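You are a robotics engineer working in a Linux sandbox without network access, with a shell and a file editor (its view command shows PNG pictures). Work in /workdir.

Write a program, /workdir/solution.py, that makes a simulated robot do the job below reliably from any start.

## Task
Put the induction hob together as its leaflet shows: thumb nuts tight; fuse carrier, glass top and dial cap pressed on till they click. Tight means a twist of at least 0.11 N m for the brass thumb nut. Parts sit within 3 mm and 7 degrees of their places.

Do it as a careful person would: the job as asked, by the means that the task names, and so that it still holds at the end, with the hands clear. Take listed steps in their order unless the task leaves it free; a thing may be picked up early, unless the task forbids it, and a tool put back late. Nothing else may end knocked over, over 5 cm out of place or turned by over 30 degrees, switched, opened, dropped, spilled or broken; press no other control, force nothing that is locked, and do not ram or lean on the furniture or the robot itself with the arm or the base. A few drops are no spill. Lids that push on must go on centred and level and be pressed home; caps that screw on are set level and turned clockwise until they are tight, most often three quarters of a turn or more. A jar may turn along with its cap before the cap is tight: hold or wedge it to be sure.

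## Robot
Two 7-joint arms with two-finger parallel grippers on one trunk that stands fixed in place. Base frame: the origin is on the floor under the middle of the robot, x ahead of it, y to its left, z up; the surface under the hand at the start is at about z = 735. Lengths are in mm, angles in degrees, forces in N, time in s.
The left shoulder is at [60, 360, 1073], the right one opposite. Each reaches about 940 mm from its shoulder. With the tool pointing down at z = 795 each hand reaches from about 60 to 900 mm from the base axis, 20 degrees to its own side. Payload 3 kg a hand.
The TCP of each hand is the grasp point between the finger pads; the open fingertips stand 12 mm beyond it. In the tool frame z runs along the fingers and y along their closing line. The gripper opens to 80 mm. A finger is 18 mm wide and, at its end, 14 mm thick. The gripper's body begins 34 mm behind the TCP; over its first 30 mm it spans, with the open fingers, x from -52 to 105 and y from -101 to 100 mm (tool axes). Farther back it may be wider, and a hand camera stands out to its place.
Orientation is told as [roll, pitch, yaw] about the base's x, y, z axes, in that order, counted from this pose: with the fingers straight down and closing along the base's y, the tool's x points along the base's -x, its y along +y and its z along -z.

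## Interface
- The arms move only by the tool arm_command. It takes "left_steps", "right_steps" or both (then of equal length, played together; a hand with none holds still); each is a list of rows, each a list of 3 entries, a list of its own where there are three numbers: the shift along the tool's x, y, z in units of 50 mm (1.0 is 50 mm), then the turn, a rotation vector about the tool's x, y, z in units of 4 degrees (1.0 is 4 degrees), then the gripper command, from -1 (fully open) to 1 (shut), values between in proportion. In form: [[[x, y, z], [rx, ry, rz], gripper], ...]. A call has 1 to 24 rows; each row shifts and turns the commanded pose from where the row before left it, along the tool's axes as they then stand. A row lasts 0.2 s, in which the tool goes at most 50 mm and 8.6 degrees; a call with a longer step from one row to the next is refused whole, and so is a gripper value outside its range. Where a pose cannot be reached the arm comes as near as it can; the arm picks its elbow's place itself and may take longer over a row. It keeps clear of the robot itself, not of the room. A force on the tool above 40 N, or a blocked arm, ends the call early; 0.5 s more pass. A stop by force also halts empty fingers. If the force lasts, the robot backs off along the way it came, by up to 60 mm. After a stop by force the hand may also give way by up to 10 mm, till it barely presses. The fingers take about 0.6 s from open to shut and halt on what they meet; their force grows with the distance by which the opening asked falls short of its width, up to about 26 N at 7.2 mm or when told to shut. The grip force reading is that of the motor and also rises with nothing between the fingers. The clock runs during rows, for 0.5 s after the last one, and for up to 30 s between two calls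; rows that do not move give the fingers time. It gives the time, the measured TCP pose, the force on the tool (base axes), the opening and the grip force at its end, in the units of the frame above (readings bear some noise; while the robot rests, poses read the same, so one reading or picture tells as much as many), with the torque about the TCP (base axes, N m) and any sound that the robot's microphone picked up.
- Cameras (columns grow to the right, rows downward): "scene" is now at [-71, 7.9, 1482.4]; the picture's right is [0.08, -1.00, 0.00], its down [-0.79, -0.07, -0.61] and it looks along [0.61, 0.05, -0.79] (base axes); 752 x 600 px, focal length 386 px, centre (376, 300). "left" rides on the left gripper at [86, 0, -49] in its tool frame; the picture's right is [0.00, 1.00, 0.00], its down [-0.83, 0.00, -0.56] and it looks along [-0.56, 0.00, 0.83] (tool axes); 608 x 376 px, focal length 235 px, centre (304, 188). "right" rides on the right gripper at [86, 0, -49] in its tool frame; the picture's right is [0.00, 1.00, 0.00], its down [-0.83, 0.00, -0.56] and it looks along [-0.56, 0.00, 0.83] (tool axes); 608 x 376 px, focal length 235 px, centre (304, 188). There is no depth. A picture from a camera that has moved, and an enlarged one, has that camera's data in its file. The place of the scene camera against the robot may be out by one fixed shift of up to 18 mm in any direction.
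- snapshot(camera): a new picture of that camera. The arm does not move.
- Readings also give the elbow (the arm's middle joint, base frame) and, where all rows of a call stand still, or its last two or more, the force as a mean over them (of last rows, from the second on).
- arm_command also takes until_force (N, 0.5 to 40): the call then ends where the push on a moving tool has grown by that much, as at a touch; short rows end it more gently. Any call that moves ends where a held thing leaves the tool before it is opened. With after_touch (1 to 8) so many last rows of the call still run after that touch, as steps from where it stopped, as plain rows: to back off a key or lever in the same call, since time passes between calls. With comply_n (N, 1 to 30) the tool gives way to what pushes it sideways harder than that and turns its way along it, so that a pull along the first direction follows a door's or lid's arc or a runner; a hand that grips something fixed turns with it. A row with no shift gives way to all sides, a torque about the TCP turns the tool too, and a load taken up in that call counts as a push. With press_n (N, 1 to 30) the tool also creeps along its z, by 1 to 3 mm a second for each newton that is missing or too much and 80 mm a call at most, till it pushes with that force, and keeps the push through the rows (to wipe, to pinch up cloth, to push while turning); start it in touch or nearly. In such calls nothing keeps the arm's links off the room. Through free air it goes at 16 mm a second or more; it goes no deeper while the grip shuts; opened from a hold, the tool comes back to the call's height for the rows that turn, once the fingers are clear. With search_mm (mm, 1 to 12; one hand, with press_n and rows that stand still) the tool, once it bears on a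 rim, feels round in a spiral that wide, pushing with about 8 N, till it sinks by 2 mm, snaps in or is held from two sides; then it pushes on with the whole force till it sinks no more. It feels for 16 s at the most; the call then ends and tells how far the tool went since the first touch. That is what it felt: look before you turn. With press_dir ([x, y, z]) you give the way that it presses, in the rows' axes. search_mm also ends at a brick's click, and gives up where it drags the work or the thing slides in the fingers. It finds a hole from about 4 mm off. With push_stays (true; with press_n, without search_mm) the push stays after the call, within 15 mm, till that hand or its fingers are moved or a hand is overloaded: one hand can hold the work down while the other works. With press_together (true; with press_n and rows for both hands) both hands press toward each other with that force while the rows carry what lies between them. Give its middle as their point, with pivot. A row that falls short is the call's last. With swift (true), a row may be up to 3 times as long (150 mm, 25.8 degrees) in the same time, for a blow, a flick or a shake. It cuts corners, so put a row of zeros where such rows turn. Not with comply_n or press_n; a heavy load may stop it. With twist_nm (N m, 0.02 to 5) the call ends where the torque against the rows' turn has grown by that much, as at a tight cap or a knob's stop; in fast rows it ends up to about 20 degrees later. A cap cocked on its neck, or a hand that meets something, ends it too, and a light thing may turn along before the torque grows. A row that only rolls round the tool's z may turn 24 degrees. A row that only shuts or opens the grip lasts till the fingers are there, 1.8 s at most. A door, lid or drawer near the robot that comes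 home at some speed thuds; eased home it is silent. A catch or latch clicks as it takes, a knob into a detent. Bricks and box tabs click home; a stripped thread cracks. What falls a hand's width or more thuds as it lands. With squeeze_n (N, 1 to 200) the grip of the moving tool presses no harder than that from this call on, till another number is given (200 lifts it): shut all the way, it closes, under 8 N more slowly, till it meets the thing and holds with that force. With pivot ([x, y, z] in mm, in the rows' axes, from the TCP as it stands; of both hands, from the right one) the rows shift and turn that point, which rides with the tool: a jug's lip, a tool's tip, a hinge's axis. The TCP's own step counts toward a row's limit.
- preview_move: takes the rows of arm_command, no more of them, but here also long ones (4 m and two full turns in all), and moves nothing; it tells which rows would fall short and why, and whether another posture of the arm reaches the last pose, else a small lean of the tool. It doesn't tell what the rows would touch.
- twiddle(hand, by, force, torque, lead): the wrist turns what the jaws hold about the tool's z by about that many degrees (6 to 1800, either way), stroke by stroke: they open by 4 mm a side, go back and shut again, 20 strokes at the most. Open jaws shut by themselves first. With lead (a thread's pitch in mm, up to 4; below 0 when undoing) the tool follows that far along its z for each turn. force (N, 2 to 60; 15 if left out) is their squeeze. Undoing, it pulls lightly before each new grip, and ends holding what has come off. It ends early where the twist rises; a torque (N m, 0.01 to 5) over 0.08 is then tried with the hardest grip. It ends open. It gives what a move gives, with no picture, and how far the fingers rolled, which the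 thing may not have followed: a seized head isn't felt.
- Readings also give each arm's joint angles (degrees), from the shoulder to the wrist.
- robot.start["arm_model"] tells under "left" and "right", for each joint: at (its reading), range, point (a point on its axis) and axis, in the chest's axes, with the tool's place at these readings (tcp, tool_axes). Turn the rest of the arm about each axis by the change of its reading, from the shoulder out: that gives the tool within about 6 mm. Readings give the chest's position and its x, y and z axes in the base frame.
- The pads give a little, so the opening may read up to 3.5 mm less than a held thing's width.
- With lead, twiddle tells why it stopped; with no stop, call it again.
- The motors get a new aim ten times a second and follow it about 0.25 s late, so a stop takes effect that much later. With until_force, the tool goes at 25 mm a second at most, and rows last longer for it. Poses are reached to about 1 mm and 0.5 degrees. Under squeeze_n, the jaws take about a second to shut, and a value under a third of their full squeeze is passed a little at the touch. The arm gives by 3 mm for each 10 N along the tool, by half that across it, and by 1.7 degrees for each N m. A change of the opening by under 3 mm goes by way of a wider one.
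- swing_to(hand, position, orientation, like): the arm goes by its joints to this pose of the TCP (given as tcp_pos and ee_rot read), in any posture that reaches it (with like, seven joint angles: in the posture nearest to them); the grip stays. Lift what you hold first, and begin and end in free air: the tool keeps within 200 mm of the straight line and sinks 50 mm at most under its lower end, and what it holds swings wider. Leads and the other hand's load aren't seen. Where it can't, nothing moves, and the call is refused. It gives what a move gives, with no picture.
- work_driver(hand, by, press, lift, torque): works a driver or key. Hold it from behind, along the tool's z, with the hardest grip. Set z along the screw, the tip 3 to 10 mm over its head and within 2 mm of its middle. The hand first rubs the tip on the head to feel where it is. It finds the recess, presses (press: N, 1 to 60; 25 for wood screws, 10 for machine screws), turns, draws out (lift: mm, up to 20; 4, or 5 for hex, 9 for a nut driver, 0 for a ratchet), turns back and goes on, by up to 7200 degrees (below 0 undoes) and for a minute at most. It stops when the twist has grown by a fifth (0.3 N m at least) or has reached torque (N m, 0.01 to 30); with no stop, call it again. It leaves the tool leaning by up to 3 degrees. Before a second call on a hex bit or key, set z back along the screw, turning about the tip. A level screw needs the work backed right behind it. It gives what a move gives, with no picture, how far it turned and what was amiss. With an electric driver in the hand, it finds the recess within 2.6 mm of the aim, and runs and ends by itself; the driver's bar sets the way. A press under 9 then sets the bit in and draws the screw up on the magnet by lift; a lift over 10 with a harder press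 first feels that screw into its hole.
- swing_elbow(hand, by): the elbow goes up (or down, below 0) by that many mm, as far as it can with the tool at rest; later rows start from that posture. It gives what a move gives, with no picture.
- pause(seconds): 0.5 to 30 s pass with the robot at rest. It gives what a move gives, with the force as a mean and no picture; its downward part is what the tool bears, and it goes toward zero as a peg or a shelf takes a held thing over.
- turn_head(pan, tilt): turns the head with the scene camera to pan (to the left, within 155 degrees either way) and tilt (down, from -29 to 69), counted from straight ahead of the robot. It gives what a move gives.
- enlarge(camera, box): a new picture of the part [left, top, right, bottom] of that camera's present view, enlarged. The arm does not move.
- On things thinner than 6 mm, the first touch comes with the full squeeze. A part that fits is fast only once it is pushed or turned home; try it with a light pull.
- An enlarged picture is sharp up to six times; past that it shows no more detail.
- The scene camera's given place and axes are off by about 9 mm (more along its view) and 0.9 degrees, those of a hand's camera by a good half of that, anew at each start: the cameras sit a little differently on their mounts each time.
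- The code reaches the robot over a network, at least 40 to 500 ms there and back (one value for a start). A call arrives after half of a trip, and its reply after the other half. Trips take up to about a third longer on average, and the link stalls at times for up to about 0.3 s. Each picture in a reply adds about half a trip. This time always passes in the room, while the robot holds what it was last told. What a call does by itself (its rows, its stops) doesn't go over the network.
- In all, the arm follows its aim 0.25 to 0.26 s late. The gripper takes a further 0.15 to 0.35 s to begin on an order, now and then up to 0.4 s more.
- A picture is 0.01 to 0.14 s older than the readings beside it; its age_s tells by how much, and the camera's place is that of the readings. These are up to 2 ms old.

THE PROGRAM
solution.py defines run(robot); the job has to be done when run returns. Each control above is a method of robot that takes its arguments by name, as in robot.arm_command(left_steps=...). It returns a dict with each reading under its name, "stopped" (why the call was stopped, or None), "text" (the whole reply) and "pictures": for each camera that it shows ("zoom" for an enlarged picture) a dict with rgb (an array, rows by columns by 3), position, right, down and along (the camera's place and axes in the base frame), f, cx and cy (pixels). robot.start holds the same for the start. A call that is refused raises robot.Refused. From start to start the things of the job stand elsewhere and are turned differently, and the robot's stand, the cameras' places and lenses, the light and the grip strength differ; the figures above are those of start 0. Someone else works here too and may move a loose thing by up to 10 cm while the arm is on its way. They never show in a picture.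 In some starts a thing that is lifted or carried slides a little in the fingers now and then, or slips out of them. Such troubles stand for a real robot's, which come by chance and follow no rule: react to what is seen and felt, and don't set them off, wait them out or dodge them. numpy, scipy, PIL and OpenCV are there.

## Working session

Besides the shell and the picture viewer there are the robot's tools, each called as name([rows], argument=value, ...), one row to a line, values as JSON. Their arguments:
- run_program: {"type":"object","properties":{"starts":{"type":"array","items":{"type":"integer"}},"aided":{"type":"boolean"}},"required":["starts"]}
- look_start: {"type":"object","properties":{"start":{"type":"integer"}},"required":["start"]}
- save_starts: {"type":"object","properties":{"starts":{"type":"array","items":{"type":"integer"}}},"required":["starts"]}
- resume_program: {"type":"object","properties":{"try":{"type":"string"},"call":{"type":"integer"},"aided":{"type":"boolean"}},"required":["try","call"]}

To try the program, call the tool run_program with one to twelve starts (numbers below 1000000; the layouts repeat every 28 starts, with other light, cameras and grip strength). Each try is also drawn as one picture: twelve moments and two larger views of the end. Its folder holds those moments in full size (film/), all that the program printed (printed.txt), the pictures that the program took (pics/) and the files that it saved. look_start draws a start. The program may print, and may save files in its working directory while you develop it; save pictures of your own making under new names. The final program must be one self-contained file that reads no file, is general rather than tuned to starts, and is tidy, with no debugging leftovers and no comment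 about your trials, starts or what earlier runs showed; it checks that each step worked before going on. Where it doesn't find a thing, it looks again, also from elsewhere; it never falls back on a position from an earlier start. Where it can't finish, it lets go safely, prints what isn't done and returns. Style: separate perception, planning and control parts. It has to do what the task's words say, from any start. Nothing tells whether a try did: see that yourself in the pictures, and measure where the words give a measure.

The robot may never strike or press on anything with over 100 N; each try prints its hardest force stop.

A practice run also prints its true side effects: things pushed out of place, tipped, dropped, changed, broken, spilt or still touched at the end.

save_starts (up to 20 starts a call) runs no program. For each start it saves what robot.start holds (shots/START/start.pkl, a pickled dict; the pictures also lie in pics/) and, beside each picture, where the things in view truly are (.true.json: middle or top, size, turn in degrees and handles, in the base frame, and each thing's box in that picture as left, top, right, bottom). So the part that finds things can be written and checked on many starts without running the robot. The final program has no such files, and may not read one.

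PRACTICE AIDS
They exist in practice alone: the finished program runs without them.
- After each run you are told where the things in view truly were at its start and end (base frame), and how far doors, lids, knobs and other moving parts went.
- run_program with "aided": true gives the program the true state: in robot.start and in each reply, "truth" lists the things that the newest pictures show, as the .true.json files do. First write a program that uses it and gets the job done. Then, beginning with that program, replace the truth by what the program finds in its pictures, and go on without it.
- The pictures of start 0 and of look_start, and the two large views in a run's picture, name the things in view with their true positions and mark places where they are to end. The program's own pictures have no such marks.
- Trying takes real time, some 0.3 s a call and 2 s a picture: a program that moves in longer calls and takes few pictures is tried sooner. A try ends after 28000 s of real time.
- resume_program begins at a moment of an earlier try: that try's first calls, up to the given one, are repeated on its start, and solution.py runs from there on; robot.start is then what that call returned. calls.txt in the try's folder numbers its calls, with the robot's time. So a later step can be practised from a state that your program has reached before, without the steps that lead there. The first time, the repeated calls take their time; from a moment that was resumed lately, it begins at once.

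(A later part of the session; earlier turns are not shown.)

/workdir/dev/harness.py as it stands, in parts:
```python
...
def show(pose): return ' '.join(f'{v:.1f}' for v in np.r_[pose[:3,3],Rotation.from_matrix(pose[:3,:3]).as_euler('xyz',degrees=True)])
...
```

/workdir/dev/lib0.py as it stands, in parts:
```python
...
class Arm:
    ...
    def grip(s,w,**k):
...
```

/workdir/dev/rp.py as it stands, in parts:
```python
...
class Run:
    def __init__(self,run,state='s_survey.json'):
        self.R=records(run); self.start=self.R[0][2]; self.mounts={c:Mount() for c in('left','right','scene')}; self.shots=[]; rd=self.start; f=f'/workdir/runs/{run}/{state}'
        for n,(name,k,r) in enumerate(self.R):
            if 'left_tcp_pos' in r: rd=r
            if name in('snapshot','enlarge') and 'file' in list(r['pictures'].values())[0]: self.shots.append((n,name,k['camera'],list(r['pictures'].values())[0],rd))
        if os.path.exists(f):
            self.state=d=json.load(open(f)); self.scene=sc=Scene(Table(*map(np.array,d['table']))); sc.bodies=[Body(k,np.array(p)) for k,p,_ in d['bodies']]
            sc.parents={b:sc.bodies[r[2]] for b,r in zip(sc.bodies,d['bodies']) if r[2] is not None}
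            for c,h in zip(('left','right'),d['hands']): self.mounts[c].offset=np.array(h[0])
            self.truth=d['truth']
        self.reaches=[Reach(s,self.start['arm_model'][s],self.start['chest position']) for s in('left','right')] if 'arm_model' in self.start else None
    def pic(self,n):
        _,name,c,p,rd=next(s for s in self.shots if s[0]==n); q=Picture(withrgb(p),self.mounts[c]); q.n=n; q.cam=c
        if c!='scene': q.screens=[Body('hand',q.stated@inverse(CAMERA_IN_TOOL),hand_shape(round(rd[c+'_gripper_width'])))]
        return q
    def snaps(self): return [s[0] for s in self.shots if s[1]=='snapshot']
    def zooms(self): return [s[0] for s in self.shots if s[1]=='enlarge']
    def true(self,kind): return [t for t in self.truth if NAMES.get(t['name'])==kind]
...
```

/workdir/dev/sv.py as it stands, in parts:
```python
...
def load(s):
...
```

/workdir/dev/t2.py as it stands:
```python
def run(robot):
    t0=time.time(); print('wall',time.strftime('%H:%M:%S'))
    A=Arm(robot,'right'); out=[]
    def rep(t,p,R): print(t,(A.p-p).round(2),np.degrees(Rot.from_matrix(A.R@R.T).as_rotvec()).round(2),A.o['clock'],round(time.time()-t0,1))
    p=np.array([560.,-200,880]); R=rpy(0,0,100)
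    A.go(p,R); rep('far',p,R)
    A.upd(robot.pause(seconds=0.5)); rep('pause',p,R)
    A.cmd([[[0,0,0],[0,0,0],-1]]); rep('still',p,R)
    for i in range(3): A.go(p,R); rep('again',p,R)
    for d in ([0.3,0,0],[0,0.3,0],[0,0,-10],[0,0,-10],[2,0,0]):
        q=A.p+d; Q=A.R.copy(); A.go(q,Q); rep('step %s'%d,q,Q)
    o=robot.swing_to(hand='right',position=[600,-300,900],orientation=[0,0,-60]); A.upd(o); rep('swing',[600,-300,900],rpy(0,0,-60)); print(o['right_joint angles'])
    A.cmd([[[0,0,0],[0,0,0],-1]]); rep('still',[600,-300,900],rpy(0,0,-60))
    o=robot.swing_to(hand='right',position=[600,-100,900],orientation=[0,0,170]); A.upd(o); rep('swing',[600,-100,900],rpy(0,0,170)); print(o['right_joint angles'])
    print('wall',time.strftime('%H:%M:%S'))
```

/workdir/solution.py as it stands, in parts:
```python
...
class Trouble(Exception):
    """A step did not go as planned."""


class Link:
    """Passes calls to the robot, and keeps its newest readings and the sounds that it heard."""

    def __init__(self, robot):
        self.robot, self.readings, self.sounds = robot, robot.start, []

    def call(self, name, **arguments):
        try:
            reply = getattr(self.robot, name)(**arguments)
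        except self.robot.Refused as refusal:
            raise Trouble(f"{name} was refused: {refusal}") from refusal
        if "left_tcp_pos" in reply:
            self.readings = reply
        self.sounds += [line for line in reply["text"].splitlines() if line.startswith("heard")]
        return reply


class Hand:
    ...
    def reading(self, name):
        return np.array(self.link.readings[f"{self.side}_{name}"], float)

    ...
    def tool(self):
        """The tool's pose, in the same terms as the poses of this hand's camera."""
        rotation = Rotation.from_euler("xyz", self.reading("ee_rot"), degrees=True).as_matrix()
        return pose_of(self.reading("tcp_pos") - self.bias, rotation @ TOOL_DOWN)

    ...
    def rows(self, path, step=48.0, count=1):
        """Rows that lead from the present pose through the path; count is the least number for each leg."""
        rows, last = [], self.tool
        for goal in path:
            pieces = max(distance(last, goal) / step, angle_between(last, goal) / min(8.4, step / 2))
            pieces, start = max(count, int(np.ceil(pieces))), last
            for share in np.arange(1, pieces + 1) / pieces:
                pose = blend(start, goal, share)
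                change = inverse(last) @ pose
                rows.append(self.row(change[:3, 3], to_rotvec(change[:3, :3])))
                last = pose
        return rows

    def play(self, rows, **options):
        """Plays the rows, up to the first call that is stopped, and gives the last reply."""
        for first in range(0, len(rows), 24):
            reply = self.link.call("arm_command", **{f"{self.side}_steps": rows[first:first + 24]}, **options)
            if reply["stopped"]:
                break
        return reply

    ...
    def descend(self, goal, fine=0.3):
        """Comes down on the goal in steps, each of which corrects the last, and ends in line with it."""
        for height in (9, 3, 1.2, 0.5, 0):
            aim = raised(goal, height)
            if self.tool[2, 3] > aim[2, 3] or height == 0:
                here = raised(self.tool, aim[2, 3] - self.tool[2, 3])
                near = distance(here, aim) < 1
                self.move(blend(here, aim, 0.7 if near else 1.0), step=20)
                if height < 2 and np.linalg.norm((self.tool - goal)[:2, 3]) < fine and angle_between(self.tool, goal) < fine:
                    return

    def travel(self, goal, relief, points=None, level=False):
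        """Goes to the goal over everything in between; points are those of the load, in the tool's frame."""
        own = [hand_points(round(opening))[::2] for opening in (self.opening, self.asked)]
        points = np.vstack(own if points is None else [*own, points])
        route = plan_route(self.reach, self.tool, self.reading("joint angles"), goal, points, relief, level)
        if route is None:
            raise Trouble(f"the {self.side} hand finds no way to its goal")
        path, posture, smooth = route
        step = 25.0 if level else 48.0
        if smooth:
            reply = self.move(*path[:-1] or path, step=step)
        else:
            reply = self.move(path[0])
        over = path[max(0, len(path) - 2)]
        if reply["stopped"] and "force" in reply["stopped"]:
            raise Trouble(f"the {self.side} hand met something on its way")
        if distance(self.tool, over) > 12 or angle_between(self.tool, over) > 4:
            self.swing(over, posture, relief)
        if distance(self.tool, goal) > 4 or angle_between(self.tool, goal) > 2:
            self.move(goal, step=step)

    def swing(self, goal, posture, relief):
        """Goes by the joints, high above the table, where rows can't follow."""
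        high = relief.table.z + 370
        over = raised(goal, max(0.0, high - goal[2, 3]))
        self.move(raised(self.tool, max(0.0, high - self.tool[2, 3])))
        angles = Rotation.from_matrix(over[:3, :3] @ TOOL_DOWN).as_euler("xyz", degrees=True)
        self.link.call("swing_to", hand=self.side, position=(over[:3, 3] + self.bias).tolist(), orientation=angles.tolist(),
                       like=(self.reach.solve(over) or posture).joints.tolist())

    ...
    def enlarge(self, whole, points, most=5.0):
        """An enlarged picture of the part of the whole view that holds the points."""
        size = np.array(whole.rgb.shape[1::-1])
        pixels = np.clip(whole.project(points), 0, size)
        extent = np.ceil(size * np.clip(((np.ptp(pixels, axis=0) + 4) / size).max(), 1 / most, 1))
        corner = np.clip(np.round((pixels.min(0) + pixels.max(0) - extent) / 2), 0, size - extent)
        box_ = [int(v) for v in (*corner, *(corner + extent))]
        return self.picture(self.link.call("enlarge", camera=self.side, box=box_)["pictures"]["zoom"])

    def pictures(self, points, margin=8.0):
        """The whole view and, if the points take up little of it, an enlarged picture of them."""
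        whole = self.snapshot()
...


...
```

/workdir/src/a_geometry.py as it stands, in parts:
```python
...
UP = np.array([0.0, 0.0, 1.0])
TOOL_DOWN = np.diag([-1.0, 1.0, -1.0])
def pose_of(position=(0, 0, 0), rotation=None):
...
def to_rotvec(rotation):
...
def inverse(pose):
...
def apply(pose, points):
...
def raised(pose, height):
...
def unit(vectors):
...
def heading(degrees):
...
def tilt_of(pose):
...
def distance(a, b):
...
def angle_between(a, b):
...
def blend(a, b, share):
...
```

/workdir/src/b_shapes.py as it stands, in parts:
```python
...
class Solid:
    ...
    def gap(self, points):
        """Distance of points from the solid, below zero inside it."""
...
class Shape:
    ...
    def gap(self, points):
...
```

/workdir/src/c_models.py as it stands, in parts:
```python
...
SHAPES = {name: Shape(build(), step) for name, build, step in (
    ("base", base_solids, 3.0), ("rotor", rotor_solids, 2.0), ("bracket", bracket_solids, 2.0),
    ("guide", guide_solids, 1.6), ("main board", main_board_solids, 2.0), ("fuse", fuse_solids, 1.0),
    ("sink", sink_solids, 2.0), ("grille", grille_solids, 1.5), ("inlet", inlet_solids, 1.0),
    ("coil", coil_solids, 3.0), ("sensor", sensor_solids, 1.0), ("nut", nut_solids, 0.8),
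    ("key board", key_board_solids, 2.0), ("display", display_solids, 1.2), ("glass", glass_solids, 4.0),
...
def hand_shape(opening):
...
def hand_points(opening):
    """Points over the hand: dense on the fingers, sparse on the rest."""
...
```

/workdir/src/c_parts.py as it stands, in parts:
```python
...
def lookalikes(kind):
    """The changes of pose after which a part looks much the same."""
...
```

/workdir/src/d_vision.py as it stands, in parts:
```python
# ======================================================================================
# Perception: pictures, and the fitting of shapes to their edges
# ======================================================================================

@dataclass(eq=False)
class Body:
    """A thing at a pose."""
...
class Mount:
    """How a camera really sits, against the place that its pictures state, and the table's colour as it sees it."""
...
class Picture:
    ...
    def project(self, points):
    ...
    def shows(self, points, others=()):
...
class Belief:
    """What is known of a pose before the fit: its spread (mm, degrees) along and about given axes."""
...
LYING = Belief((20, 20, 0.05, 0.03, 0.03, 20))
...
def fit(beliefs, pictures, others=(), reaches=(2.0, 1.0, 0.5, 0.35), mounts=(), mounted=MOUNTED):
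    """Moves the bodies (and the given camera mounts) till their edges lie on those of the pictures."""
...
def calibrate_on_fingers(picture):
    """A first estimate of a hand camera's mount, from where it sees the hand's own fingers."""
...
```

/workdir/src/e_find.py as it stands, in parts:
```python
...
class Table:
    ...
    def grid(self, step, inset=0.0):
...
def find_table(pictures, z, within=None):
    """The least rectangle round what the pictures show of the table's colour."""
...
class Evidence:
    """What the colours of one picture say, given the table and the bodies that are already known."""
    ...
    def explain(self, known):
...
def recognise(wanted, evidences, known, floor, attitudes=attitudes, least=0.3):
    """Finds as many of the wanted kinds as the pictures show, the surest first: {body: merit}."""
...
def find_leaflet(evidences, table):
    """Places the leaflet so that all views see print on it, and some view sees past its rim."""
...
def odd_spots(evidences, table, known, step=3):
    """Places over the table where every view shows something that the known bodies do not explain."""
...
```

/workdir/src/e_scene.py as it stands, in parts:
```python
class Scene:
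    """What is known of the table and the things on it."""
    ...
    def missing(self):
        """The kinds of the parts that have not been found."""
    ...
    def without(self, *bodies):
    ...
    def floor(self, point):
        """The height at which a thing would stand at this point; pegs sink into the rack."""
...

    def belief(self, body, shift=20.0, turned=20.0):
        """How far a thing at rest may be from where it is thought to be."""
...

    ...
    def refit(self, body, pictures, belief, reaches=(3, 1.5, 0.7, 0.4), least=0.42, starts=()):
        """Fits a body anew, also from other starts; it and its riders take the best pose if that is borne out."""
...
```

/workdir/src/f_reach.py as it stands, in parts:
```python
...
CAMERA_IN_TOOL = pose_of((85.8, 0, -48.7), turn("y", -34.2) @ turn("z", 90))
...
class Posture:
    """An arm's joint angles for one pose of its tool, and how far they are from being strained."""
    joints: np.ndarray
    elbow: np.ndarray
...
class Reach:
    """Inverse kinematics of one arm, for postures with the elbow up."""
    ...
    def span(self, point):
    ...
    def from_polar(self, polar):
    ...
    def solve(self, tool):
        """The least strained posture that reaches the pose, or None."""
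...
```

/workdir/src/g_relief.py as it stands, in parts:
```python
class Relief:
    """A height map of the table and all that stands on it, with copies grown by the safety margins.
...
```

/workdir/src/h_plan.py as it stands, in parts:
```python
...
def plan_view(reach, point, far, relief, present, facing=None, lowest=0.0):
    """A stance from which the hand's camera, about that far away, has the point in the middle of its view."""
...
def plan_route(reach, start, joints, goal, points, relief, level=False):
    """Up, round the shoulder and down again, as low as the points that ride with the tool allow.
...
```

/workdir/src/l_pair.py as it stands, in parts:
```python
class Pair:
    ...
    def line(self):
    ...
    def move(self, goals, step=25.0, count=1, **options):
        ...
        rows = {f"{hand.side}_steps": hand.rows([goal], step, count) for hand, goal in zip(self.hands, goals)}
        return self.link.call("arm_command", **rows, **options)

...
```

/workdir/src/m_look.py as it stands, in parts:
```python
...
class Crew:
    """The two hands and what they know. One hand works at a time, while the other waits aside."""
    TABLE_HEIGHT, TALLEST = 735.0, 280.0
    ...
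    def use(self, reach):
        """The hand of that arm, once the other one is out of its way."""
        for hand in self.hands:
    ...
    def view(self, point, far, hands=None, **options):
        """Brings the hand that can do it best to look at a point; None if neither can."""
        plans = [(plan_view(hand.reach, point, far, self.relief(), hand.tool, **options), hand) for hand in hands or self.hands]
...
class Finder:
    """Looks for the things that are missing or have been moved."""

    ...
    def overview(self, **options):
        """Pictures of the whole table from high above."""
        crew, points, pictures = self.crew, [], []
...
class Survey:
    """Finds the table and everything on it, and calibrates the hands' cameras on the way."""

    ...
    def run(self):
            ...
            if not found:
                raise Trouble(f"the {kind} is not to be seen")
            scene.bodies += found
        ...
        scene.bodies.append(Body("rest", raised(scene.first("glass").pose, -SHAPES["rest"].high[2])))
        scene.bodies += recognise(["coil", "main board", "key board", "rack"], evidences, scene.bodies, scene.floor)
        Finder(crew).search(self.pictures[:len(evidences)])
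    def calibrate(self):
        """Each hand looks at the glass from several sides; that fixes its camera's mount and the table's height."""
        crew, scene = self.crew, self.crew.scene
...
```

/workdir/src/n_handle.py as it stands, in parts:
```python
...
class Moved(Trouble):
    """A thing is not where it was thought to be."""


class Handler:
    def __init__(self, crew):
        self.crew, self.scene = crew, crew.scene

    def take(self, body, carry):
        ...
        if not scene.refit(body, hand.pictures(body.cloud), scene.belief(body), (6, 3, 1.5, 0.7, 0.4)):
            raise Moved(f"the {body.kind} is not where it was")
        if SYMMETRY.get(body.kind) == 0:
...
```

```bash
cd /workdir && cat > src/k_hand.py <<'E'


# ======================================================================================
# Control: one hand's moves, grips and pictures
# ======================================================================================

class Trouble(Exception):
    """A step did not go as planned."""


class Lost(Trouble):
    """A thing is not where it was thought to be."""

    def __init__(self, body):
        super().__init__(f"the {body.kind} is not where it was")
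        self.body = body


class Link:
    """Passes calls to the robot, and keeps its newest readings and the sounds that it heard."""

    def __init__(self, robot):
        self.robot, self.readings, self.sounds = robot, robot.start, []

    def call(self, name, **arguments):
        try:
            reply = getattr(self.robot, name)(**arguments)
        except self.robot.Refused as refusal:
            raise Trouble(f"{name} was refused: {refusal}") from refusal
        if "left_tcp_pos" in reply:
            self.readings = reply
        self.sounds += [line for line in reply["text"].splitlines() if line.startswith("heard")]
        return reply

    def clicked(self):
        return any("click" in sound or "snap" in sound for sound in self.sounds)


def fell_short(reply):
    return "out of reach" in reply["text"]


class Hand:
    def __init__(self, link, side):
        self.link, self.side = link, side
        start = link.robot.start
        self.reach = Reach(side, start["arm_model"][side], start["chest position"])
        self.mount, self.bias = Mount(), np.zeros(3)
        self.asked = 80.0
        self.load = self.grip = self.hold = None  # the body held, the grip on it, and its pose in the tool's frame

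    def reading(self, name):
        return np.array(self.link.readings[f"{self.side}_{name}"], float)

    @property
    def tool(self):
        """The tool's pose, in the same terms as the poses of this hand's camera."""
        rotation = Rotation.from_euler("xyz", self.reading("ee_rot"), degrees=True).as_matrix()
        return pose_of(self.reading("tcp_pos") - self.bias, rotation @ TOOL_DOWN)

    @property
    def opening(self):
        return float(self.reading("gripper_width"))

    def spans(self, width):
        """Whether the shut fingers have something of that width between them."""
        return max(0.6, width - 4.5) < self.opening < width + 3

    def row(self, shift=(0, 0, 0), rotvec=(0, 0, 0)):
        return [[float(v) / 50 for v in shift], [float(np.degrees(v)) / 4 for v in rotvec], 1 - self.asked / 40]

    def rows(self, path, step=48.0, count=1):
        """Rows that lead from the present pose through the path; count is the least number for each leg."""
        rows, last = [], self.tool
        for goal in path:
            pieces = max(distance(last, goal) / step, angle_between(last, goal) / min(8.4, step / 2))
            pieces, start = max(count, int(np.ceil(pieces))), last
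            for share in np.arange(1, pieces + 1) / pieces:
                pose = blend(start, goal, share)
                change = inverse(last) @ pose
                rows.append(self.row(change[:3, 3], to_rotvec(change[:3, :3])))
                last = pose
        return rows

    def play(self, rows, **options):
        """Plays the rows, up to the first call that ends early, and gives the last reply."""
        for first in range(0, len(rows), 24):
            reply = self.link.call("arm_command", **{f"{self.side}_steps": rows[first:first + 24]}, **options)
            self.check_load()
            if reply["stopped"] or fell_short(reply):
                break
        return reply

    def check_load(self):
        if self.load and self.opening < max(0.6, self.grip.handle.width / 4):
            body, self.load = self.load, None
            raise Lost(body, self.tool @ self.hold)

    def move(self, *path, step=48.0):
        """Moves through free air."""
        reply = self.play(self.rows(path, step))
        if reply["stopped"]:
            raise Trouble(f"the {self.side} hand was stopped on its way")
        if fell_short(reply) and distance(self.tool, path[-1]) > 2:
            self.reach.barred.append(path[-1])
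            raise Trouble(f"the {self.side} arm does not reach its goal")

    def feel(self, goal, step, force):
        """Moves till it meets that force; whether it did."""
        reply = self.play(self.rows([goal], step), until_force=force)
        if fell_short(reply) and distance(self.tool, goal) > 2:
            self.reach.barred.append(goal)
            raise Trouble(f"the {self.side} arm does not reach its goal")
        return bool(reply["stopped"])

    def jaws(self, opening, **options):
        self.asked = float(np.clip(opening, 0, 80))
        self.play([self.row()], **options)

    def descend(self, goal, fine=0.3):
        """Comes down on the goal in steps, each of which corrects the last, and ends in line with it."""
        for height in (9, 3, 1.2, 0.5, 0):
            aim = raised(goal, height)
            if self.tool[2, 3] > aim[2, 3] or height == 0:
                here = raised(self.tool, aim[2, 3] - self.tool[2, 3])
                self.move(blend(here, aim, 0.7 if distance(here, aim) < 1 else 1.0), step=20)
                if height < 2 and np.linalg.norm((self.tool - goal)[:2, 3]) < fine and angle_between(self.tool, goal) < fine:
                    return

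    def rise(self, height, step=48.0):
        """Goes straight up, as far as the arm can."""
        self.play(self.rows([raised(self.tool, height)], step))

    def travel(self, goal, relief, points=None, level=False):
        """Goes to the goal over everything in between; points are those of the load, in the tool's frame."""
        own = [hand_points(round(opening))[::2] for opening in (self.opening, self.asked)]
        points = np.vstack(own if points is None else [*own, points])
        route = plan_route(self.reach, self.tool, self.reading("joint angles"), goal, points, relief, level)
        if route is None or (level and not route[2]):
            self.reach.barred.append(goal)
            raise Trouble(f"the {self.side} hand finds no way to its goal")
        path, posture, smooth = route
        step, over = 25.0 if level else 48.0, path[max(0, len(path) - 2)]
        if self.play(self.rows(path[:-1] or path if smooth else path[:1], step))["stopped"]:
            raise Trouble(f"the {self.side} hand was stopped on its way")
        wound = abs(self.reading("joint angles")[2]) > 80 and not level
        if wound or distance(self.tool, over) > 12 or angle_between(self.tool, over) > 4:
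            if level:
                self.reach.barred.append(goal)
                raise Trouble(f"the {self.side} arm can't keep its load level")
            self.swing(over, posture, relief)
        if distance(self.tool, goal) > 4 or angle_between(self.tool, goal) > 2:
            self.move(goal, step=step)

    def swing(self, goal, posture, relief):
        """Goes by the joints, high above the table, where rows can't follow."""
        high = relief.table.z + 370
        over = raised(goal, max(0.0, high - goal[2, 3]))
        self.rise(max(0.0, high - self.tool[2, 3]))
        angles = Rotation.from_matrix(over[:3, :3] @ TOOL_DOWN).as_euler("xyz", degrees=True)
        self.reach.barred.append(goal)
        self.link.call("swing_to", hand=self.side, position=(over[:3, 3] + self.bias).tolist(), orientation=angles.tolist(),
                       like=(self.reach.solve(over) or posture).joints.tolist())
        self.reach.barred.pop()
        self.check_load()

    def picture(self, data):
        picture = Picture(data, self.mount)
        picture.screens = [Body("hand", picture.stated @ inverse(CAMERA_IN_TOOL), hand_shape(round(self.opening)))]
        return picture

    def snapshot(self):
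        picture = self.picture(self.link.call("snapshot", camera=self.side)["pictures"][self.side])
        self.bias = self.bias + 0.6 * (self.tool - picture.screens[0].pose)[:3, 3]
        return picture

    def enlarge(self, whole, points, most=5.0):
        """An enlarged picture of the part of the whole view that holds the points."""
        size = np.array(whole.rgb.shape[1::-1])
        pixels = np.clip(whole.project(points), 0, size)
        extent = np.ceil(size * np.clip(((np.ptp(pixels, axis=0) + 4) / size).max(), 1 / most, 1))
        corner = np.clip(np.round((pixels.min(0) + pixels.max(0) - extent) / 2), 0, size - extent)
        box_ = [int(v) for v in (*corner, *(corner + extent))]
        return self.picture(self.link.call("enlarge", camera=self.side, box=box_)["pictures"]["zoom"])

    def pictures(self, points, margin=8.0):
        """The whole view and, if the points take up little of it, an enlarged picture of them."""
        whole = self.snapshot()
        points = np.vstack([points + margin * heading(angle) for angle in range(0, 360, 90)])
        extent = np.ptp(np.clip(whole.project(points), 0, whole.rgb.shape[1::-1]), axis=0)
        small = 0 < (extent / whole.rgb.shape[1::-1]).max() < 0.7
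        return [whole, self.enlarge(whole, points)] if small else [whole]
E
python3 - <<'E'
import re
p='/workdir/src/k_hand.py'; s=open(p).read()
s=s.replace('''    """A thing is not where it was thought to be."""

    def __init__(self, body):
        super().__init__(f"the {body.kind} is not where it was")
        self.body = body
''','''    """A thing is not where it was thought to be; it is to be looked for near a pose."""

    def __init__(self, body, near=None):
        super().__init__(f"the {body.kind} is not where it was")
        self.body, self.near = body, apply(body.pose if near is None else near, body.shape.centre)
''')
open(p,'w').write(s)
E
cat > src/l_look.py <<'E'


# ======================================================================================
# Control: looking with the hands' cameras
# ======================================================================================

class Crew:
    """The two hands and what they know. One hand works at a time, while the other waits aside."""
    TABLE_HEIGHT, TALLEST = 735.0, 280.0

    def __init__(self, robot):
        self.link = Link(robot)
        self.hands = [Hand(self.link, side) for side in ("left", "right")]
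        self.reaches = [hand.reach for hand in self.hands]
        self.scene = Scene(find_table([Picture(robot.start["pictures"]["scene"], Mount())], self.TABLE_HEIGHT))
        self.scene.bodies += [Body("column", pose_of(reach.shoulder - 360 * UP)) for reach in self.reaches]
        self.surveyed = False
        self._relief = None, None

    def relief(self, *without):
        bodies = self.scene.without(*without, *(hand.load for hand in self.hands if hand.load))
        state = [self.surveyed, self.scene.table, *(np.round(b.pose[:3] * (100, 100, 100, 2)).tobytes() for b in bodies)]
        if state != self._relief[0]:
            self._relief = state, Relief(self.scene.table, bodies, 0 if self.surveyed else self.TALLEST)
        return self._relief[1]

    def park(self, hand):
        sign = hand.reach.sign
        aside = hand.reach.from_polar((550, -12 * sign, self.TABLE_HEIGHT + 600, 0, 0, 33 * sign))
        if distance(hand.tool, aside) > 40:
            hand.asked = 80.0
            hand.travel(aside, self.relief())

    def use(self, reach):
        """The hand of that arm, once the other one is out of its way."""
        for hand in self.hands:
            if hand.reach is not reach:
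                self.park(hand)
        return self.hands[self.reaches.index(reach)]

    def view(self, point, far, hands=None, **options):
        """Brings the hand that can do it best to look at a point; None if neither can."""
        for _ in range(3):
            plans = [(plan_view(hand.reach, point, far, self.relief(), hand.tool, **options), hand) for hand in hands or self.hands]
            plans = [(plan.cost + hand.reach.span(point) / 400, plan.tool, hand) for plan, hand in plans if plan]
            if not plans:
                break
            _, tool, hand = min(plans, key=lambda plan: plan[0])
            self.use(hand.reach).asked = 80.0
            try:
                hand.travel(tool, self.relief())
                return hand
            except Trouble:
                hand.reach.barred.append(tool)
        return None


class Finder:
    """Looks for the things that are missing or have been moved."""

    def __init__(self, crew):
        self.crew, self.scene = crew, crew.scene

    def overview(self, **options):
        """Pictures of the whole table from high above."""
        crew, points, pictures = self.crew, [], []
        for point in self.scene.table.grid(330):
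            reach = min(crew.reaches, key=lambda arm: arm.span(point))
            point = point - max(0.0, reach.span(point) - 800) * unit((point - reach.shoulder) * (1, 1, 0))
            if all(np.linalg.norm(point - other) > 130 for _, other in points):
                points.append((crew.reaches.index(reach), point))
        for side, point in sorted(points, key=lambda item: (item[0], item[1][0])):
            hand = crew.view(point, 400, [crew.hands[side]], **options)
            if hand:
                pictures.append(hand.snapshot())
        return pictures

    def search(self, pictures):
        """Adds the missing parts that the pictures show, with a close look at the small and the doubtful ones."""
        scene = self.scene
        evidences = [Evidence(picture, scene.table) for picture in pictures]
        merits = recognise(scene.missing(), evidences, scene.bodies, scene.floor, least=0.2)
        sure = [body for body in merits if merits[body] > 0.55 and body.shape.radius > 35]
        scene.bodies += sure
        spots = [body.centre for body in merits if body not in sure]
        inspected = []
        for spot in (spots + odd_spots(evidences, scene.table, scene.bodies))[:22]:
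            if scene.missing() and not scene.explains(spot) and all(np.linalg.norm(spot - other) > 25 for other in inspected):
                inspected.append(spot)
                scene.bodies += self.inspect(spot, scene.missing(), scene.bodies)

    def inspect(self, spot, kinds, known, far=190, about=60):
        """The things of these kinds that a close look at a spot shows."""
        hand = self.crew.view(spot, far)
        if hand is None:
            return []
        picture = hand.pictures(spot[None], about)[-1]
        found = recognise(kinds, [Evidence(picture, self.scene.table)], known, self.scene.floor, least=0.35)
        return [body for body in found if picture.shows(body.cloud).mean() > 0.6]

    def confirm(self, body, pictures):
        """Fits a thing at rest anew, before it is touched."""
        scene = self.scene
        starts = [body.pose @ change for change in lookalikes(body.kind)]
        if not scene.refit(body, pictures, scene.belief(body), (6, 3, 1.5, 0.7, 0.4), 0.58, starts):
            raise Lost(body)

    def find_again(self, body, near):
        """Looks for a thing in ever wider circles."""
        scene = self.scene
        scene.parents.pop(body, None)
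        known, large = scene.without(body), body.shape.radius > 100
        near = np.array([*near[:2], scene.floor(None if large else near) + 10])
        looks = [(near, 340 if large else 240, 200)] + [(near + 85 * heading(a), 300 if large else 210, 110) for a in (45, 135, 225, 315)]
        for spot, far, about in looks:
            found = self.inspect(spot, [body.kind], known, far, about)
            if found:
                return scene.move(body, found[0].pose)
        evidences = [Evidence(picture, scene.table) for picture in self.overview()]
        likely = [other.centre for other in recognise([body.kind], evidences, known, scene.floor, least=0.2)]
        for spot in (likely + odd_spots(evidences, scene.table, known))[:10]:
            found = self.inspect(spot, [body.kind], known, 190 + body.shape.radius, 60 + body.shape.radius)
            if found:
                return scene.move(body, found[0].pose)
        raise Trouble(f"the {body.kind} is not to be found")


class Survey:
    """Finds the table and everything on it, and calibrates the hands' cameras on the way."""

    def __init__(self, crew):
        self.crew, self.pictures = crew, []

    def run(self):
        crew, scene = self.crew, self.crew.scene
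        for hand in crew.hands:
            picture = hand.snapshot()
            calibrate_on_fingers(hand.enlarge(picture, picture.screens[0].cloud))
        self.pictures = Finder(crew).overview(lowest=scene.table.z + crew.TALLEST + 45)
        scene.table = find_table(self.pictures, scene.table.z, scene.table)
        evidences = [Evidence(picture, scene.table) for picture in self.pictures]
        for kind, height in (("glass", SHAPES["rest"].high[2]), ("base", 0)):
            found = recognise([kind], evidences, scene.bodies, lambda _: scene.table.z + height, least=0.15)
            if not found:
                raise Trouble(f"the {kind} is not to be seen")
            scene.bodies += found
        for evidence in evidences:
            evidence.explain(scene.bodies)
        leaflet = find_leaflet(evidences, scene.table)
        if leaflet:
            fit({leaflet: LYING}, self.pictures, scene.bodies, (6, 3, 1.5))
            scene.bodies.append(leaflet)
        crew.surveyed = True
        self.calibrate()
        scene.bodies.append(Body("rest", raised(scene.first("glass").pose, -SHAPES["rest"].high[2])))
        scene.bodies += recognise(["coil", "main board", "key board", "rack"], evidences, scene.bodies, scene.floor)
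        Finder(crew).search(self.pictures[:len(evidences)])

    def calibrate(self):
        """Each hand looks at the glass from several sides; that fixes its camera's mount and the table's height."""
        crew, scene = self.crew, self.crew.scene
        glass, base = scene.first("glass"), scene.first("base")
        for hand in crew.hands:
            for facing, far, along in ((90, 290, 0), (0, 200, 60), (-90, 290, -60), (-150, 220, 0)):
                if crew.view(apply(glass.pose, (along, 0, 30)), far, [hand], facing=-hand.reach.sign * facing):
                    self.pictures.append(hand.snapshot())
        calibrate_on_glass(glass, base, self.pictures, scene.bodies, [hand.mount for hand in crew.hands])
        scene.table.pose[2, 3] = glass.pose[2, 3] - SHAPES["rest"].high[2]
E
git rm -q --cached src/m_look.py 2>/dev/null; mv src/m_look.py tmp/old_m_look.py; mv src/l_pair.py tmp/old_l_pair.py; mv src/n_handle.py tmp/old_n_handle.py
python3 - <<'E'
p='/workdir/src/d_vision.py'; s=open(p).read()
s+='''

def calibrate_on_glass(glass, base, pictures, others, mounts):
    """Fits the mounts together with the glass and the base, beginning with the ring, which can't be mistaken."""
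    ring, level = Body("ring", glass.pose), Belief((20, 20, 3, 0.1, 0.1, 5))
    fit({ring: level}, pictures, [], (24, 12, 6, 3), mounts)
    glass.pose = ring.pose
    base.pose[2, 3] = glass.pose[2, 3] - SHAPES["rest"].high[2]
    fit({glass: level, base: level}, pictures, others, (8, 4, 2, 0.8), mounts)
'''
open(p,'w').write(s)
p='/workdir/src/e_scene.py'; s=open(p).read()
s=s.replace('''    def belief(self''','''    def explains(self, point):
        """Whether a known thing is at this point; things may stand in the rack, though."""
        return any(body.shape.gap(apply(inverse(body.pose), point)) < 5 for body in self.bodies if body.kind != "rack")

    def belief(self''')
open(p,'w').write(s)
p='/workdir/src/e_find.py'; s=open(p).read()
s=s.replace('''@dataclass
class Table:''','''@dataclass(eq=False)
class Table:''')
open(p,'w').write(s)
E
cat > /tmp/t.py <<'E'
exec(open('/workdir/dev/rp.py').read())
for S in sys.argv[1:]:
    R=Run('019_start'+S); sc=R.scene; old={c:show(R.mounts[c].offset) for c in('left','right')}
    for z in R.zooms()[:2]:
        p=R.pic(z); calibrate_on_fingers(p)
    boot={c:show(R.mounts[c].offset) for c in('left','right')}
    zs=R.zooms(); snaps=[n for n in R.snaps() if zs[1]<n<(zs[2]-1 if len(zs)>2 else 999)]; P=[R.pic(n) for n in snaps]
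    ev=[Evidence(p,sc.table) for p in P[:-8]]; B=[]
    for kind,h in(('glass',28),('base',0)): B+=recognise([kind],ev,B,lambda _:735+h,least=.15)
    t=time.time(); calibrate_on_glass(B[0],B[1],P,B,[R.mounts['left'],R.mounts['right']])
    print(S,len(P),f'{time.time()-t:.1f}s',[ (b.centre-R.true(b.kind)[0]['centre']).round(1) for b in B if R.true(b.kind)],B[0].pose[2,3]-28)
    for c in('left','right'): print('   ',c,boot[c],show(R.mounts[c].offset),old[c])
E
export OMP_NUM_THREADS=1; (python3 /tmp/t.py 0 1 2 3 > /tmp/o1 2>&1 &  python3 /tmp/t.py 4 5 7 10 11 > /tmp/o2 2>&1; wait); cat /tmp/o1 /tmp/o2
```

```text
0 14 4.5s [array([-0. ,  0.4, -1.6]), array([ 0.8,  0.6, -1.4])] 733.1445762747338
    left [-1.8  -1.05  5.33  0.    0.    0.02] [-0.75 -2.64  9.23  0.07 -0.13  0.22] [-0.74 -2.74 11.62  0.05 -0.13  0.22]
    right [ 3.6   1.38 -1.58  0.    0.    0.  ] [ 2.56 -0.38  3.46 -0.52  0.48 -0.27] [ 2.55 -0.38  5.88 -0.52  0.48 -0.26]
1 12 2.7s [array([0.3, 0.8, 4.7]), array([1.4, 1.8, 4.1])] 739.427958570912
    left [-7.99 -6.85 -0.97  0.   -0.   -0.13] [-10.18  -6.13  -1.21  -0.72   0.02  -0.28] [-15.42  -7.77   3.63  -0.5    0.55  -2.04]
    right [ 0.05  3.53  2.35  0.   -0.    0.  ] [ 0.26  2.46  0.81 -0.12 -0.15  0.06] [-1.27 -0.62  6.85 -1.2  -0.39 -0.51]
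2 12 2.7s [array([ 0.1, -0.4,  0.5]), array([ 1.3, -0.1,  0.9])] 735.2773849313912
    left [-2.39  0.49 -7.31 -0.   -0.   -0.08] [-1.95 -0.17 -5.81  0.2  -0.11 -0.33] [-1.93 -0.19 -5.81  0.2  -0.11 -0.34]
    right [-0.29 -0.29 -4.11 -0.    0.    0.13] [-1.18 -1.22 -0.72 -0.17  0.47  0.19] [-1.19 -1.25 -0.71 -0.18  0.47  0.19]
3 12 2.6s [array([-0.4, -0.3,  3.4]), array([0.3, 0.2, 4. ])] 738.1242491887942
    left [-0.58  4.8   4.16 -0.    0.    0.17] [ 1.89  7.27  5.97  0.21 -0.25  0.08] [ 1.69  6.96  8.35  0.15 -0.21  0.08]
    right [-2.79 -1.49  9.56 -0.    0.    0.19] [ 0.56 -0.07 11.48 -0.15 -0.84 -0.27] [ 0.54  0.11 13.82 -0.12 -0.83 -0.26]
4 14 4.8s [array([-0.7, -0.6,  5.2]), array([-0.5, -0.5,  5.7])] 739.9640009937134
    left [ 0.65 -4.5  -2.22  0.   -0.   -0.1 ] [ 1.44 -4.72 -5.55  0.63 -0.3  -0.05] [ 1.33 -4.81 -1.97  0.62 -0.28 -0.04]
    right [ 2.89  4.22  4.06 -0.   -0.   -0.05] [ 3.8   2.43  2.76 -0.44 -0.44  0.14] [ 3.83  2.3   6.29 -0.47 -0.45  0.14]
5 14 3.9s [array([-0.4,  0. ,  0.4]), array([0. , 0.5, 0.8])] 735.1993719769717
    left [-4.96  2.39  3.84 -0.    0.    0.02] [-4.4   1.59  5.51 -0.09 -0.08  0.43] [-4.4   1.58  6.46 -0.1  -0.08  0.43]
    right [-1.79 -4.93 -3.37  0.    0.    0.01] [-2.02 -5.26 -1.52  0.29  0.15  0.07] [-2.   -5.26 -0.57  0.29  0.15  0.07]
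7 14 2.9s [array([-0.7,  0. ,  0.4]), array([-1.1, -0.8,  1. ])] 735.1621897316609
    left [ -1.28  -4.27 -13.27  -0.    -0.    -0.05] [  0.01  -4.31 -13.2    0.43  -0.52   0.1 ] [ -0.06  -4.33 -12.37   0.43  -0.51   0.11]
    right [ 3.34 -0.25  8.21 -0.   -0.   -0.05] [ 2.82 -1.54 10.96 -0.12 -0.06 -0.36] [ 2.84 -1.63 11.79 -0.14 -0.07 -0.35]
10 14 2.1s [array([ 1. , -0.2,  1.6]), array([1.2, 0.9, 1.7])] 736.3231385139446
    left [-6.79 -2.22 -9.29 -0.   -0.   -0.03] [-6.21 -3.08 -9.67  0.1  -0.04 -0.08] [-6.19 -3.11 -8.76  0.1  -0.03 -0.07]
    right [ 2.01  3.86 -5.22 -0.   -0.   -0.04] [ 1.24  2.36 -4.09 -0.47  0.3  -0.13] [ 1.24  2.16 -3.1  -0.5   0.3  -0.13]
11 14 2.7s [array([-0.4, -0.2,  1.8])] 737.2519958563663
    left [ 1.66  2.75  4.35 -0.   -0.   -0.07] [ 0.84  2.26  4.44  0.27  0.28 -0.2 ] [ 0.88  2.54  8.31  0.3   0.29 -0.19]
    right [ 5.    1.72  1.18 -0.   -0.   -0.03] [ 2.68  0.93  3.37 -0.06  1.03 -0.46] [ 2.49  0.4   6.82 -0.16  1.06 -0.45]
```

```bash
cd /workdir && cat > /tmp/t.py <<'E'
exec(open('/workdir/dev/rp.py').read())
print(sorted({t['centre'][2] if 'centre' in t else t.get('middle',[0,0,0])[2] for f in glob.glob('/workdir/shots/*/pics/*scene.true.json') for t in (lambda d:d if isinstance(d,list) else d['things'])(json.load(open(f))) if t['name']=='hob base'}))
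for S in sys.argv[1:]:
    R=Run('019_start'+S); sc=R.scene
    zs=R.zooms(); snaps=[n for n in R.snaps() if zs[1]<n<(zs[2]-1 if len(zs)>2 else 999)]; P=[R.pic(n) for n in snaps]
    print(S,[round(tilt_of(pose_of(rotation=-p.pose[:3,:3]))) for p in P])
    g,b=sc.first('glass'),sc.first('base'); g0,b0=g.pose,b.pose; m0={c:R.mounts[c].offset for c in('left','right')}
    for dz in(-4,0,4):
        g.pose,b.pose=raised(g0,dz),raised(b0,dz)
        for c in m0: R.mounts[c].offset=m0[c]@pose_of((0,0,-dz))
        L=Belief((20,20,30,.1,.1,5)); fit({g:L,b:L},P,[g,b],(3,1.5,.8,.8),[R.mounts[c] for c in m0],Belief((5,5,80,.6,.6,.6))); print(dz,g.pose[2,3]-28,b.pose[2,3],[R.mounts[c].offset[2,3].round(1) for c in m0])
E
export OMP_NUM_THREADS=1; python3 /tmp/t.py 0 4 5 2>&1 | tail -20
```

```text
[761.0]
0 [0, 1, 0, 0, 1, 1, 0, 0, 0, 0, 1, 1, 1, 1]
-4 664.1422024524461 662.7752771578512 [np.float64(78.3), np.float64(72.5)]
0 664.5834719667167 663.2153390083632 [np.float64(77.9), np.float64(72.0)]
4 665.1014821249008 663.7342247351179 [np.float64(77.3), np.float64(71.5)]
4 [1, 1, 0, 1, 0, 1, 0, 0, 1, 1, 1, 1, 1, 1]
-4 744.790288672537 743.4784001165286 [np.float64(-10.4), np.float64(-2.1)]
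0 744.906837009021 743.5942345785754 [np.float64(-10.5), np.float64(-2.2)]
4 745.1791972484375 743.866143991711 [np.float64(-10.8), np.float64(-2.5)]
5 [1, 1, 0, 0, 0, 0, 1, 0, 0, 0, 0, 0, 0, 0]
-4 734.4068773328839 733.0450315745951 [np.float64(6.3), np.float64(-0.7)]
0 734.7715579853713 733.4086652730458 [np.float64(5.9), np.float64(-1.1)]
4 735.0625666288448 733.6987838841166 [np.float64(5.6), np.float64(-1.4)]
```

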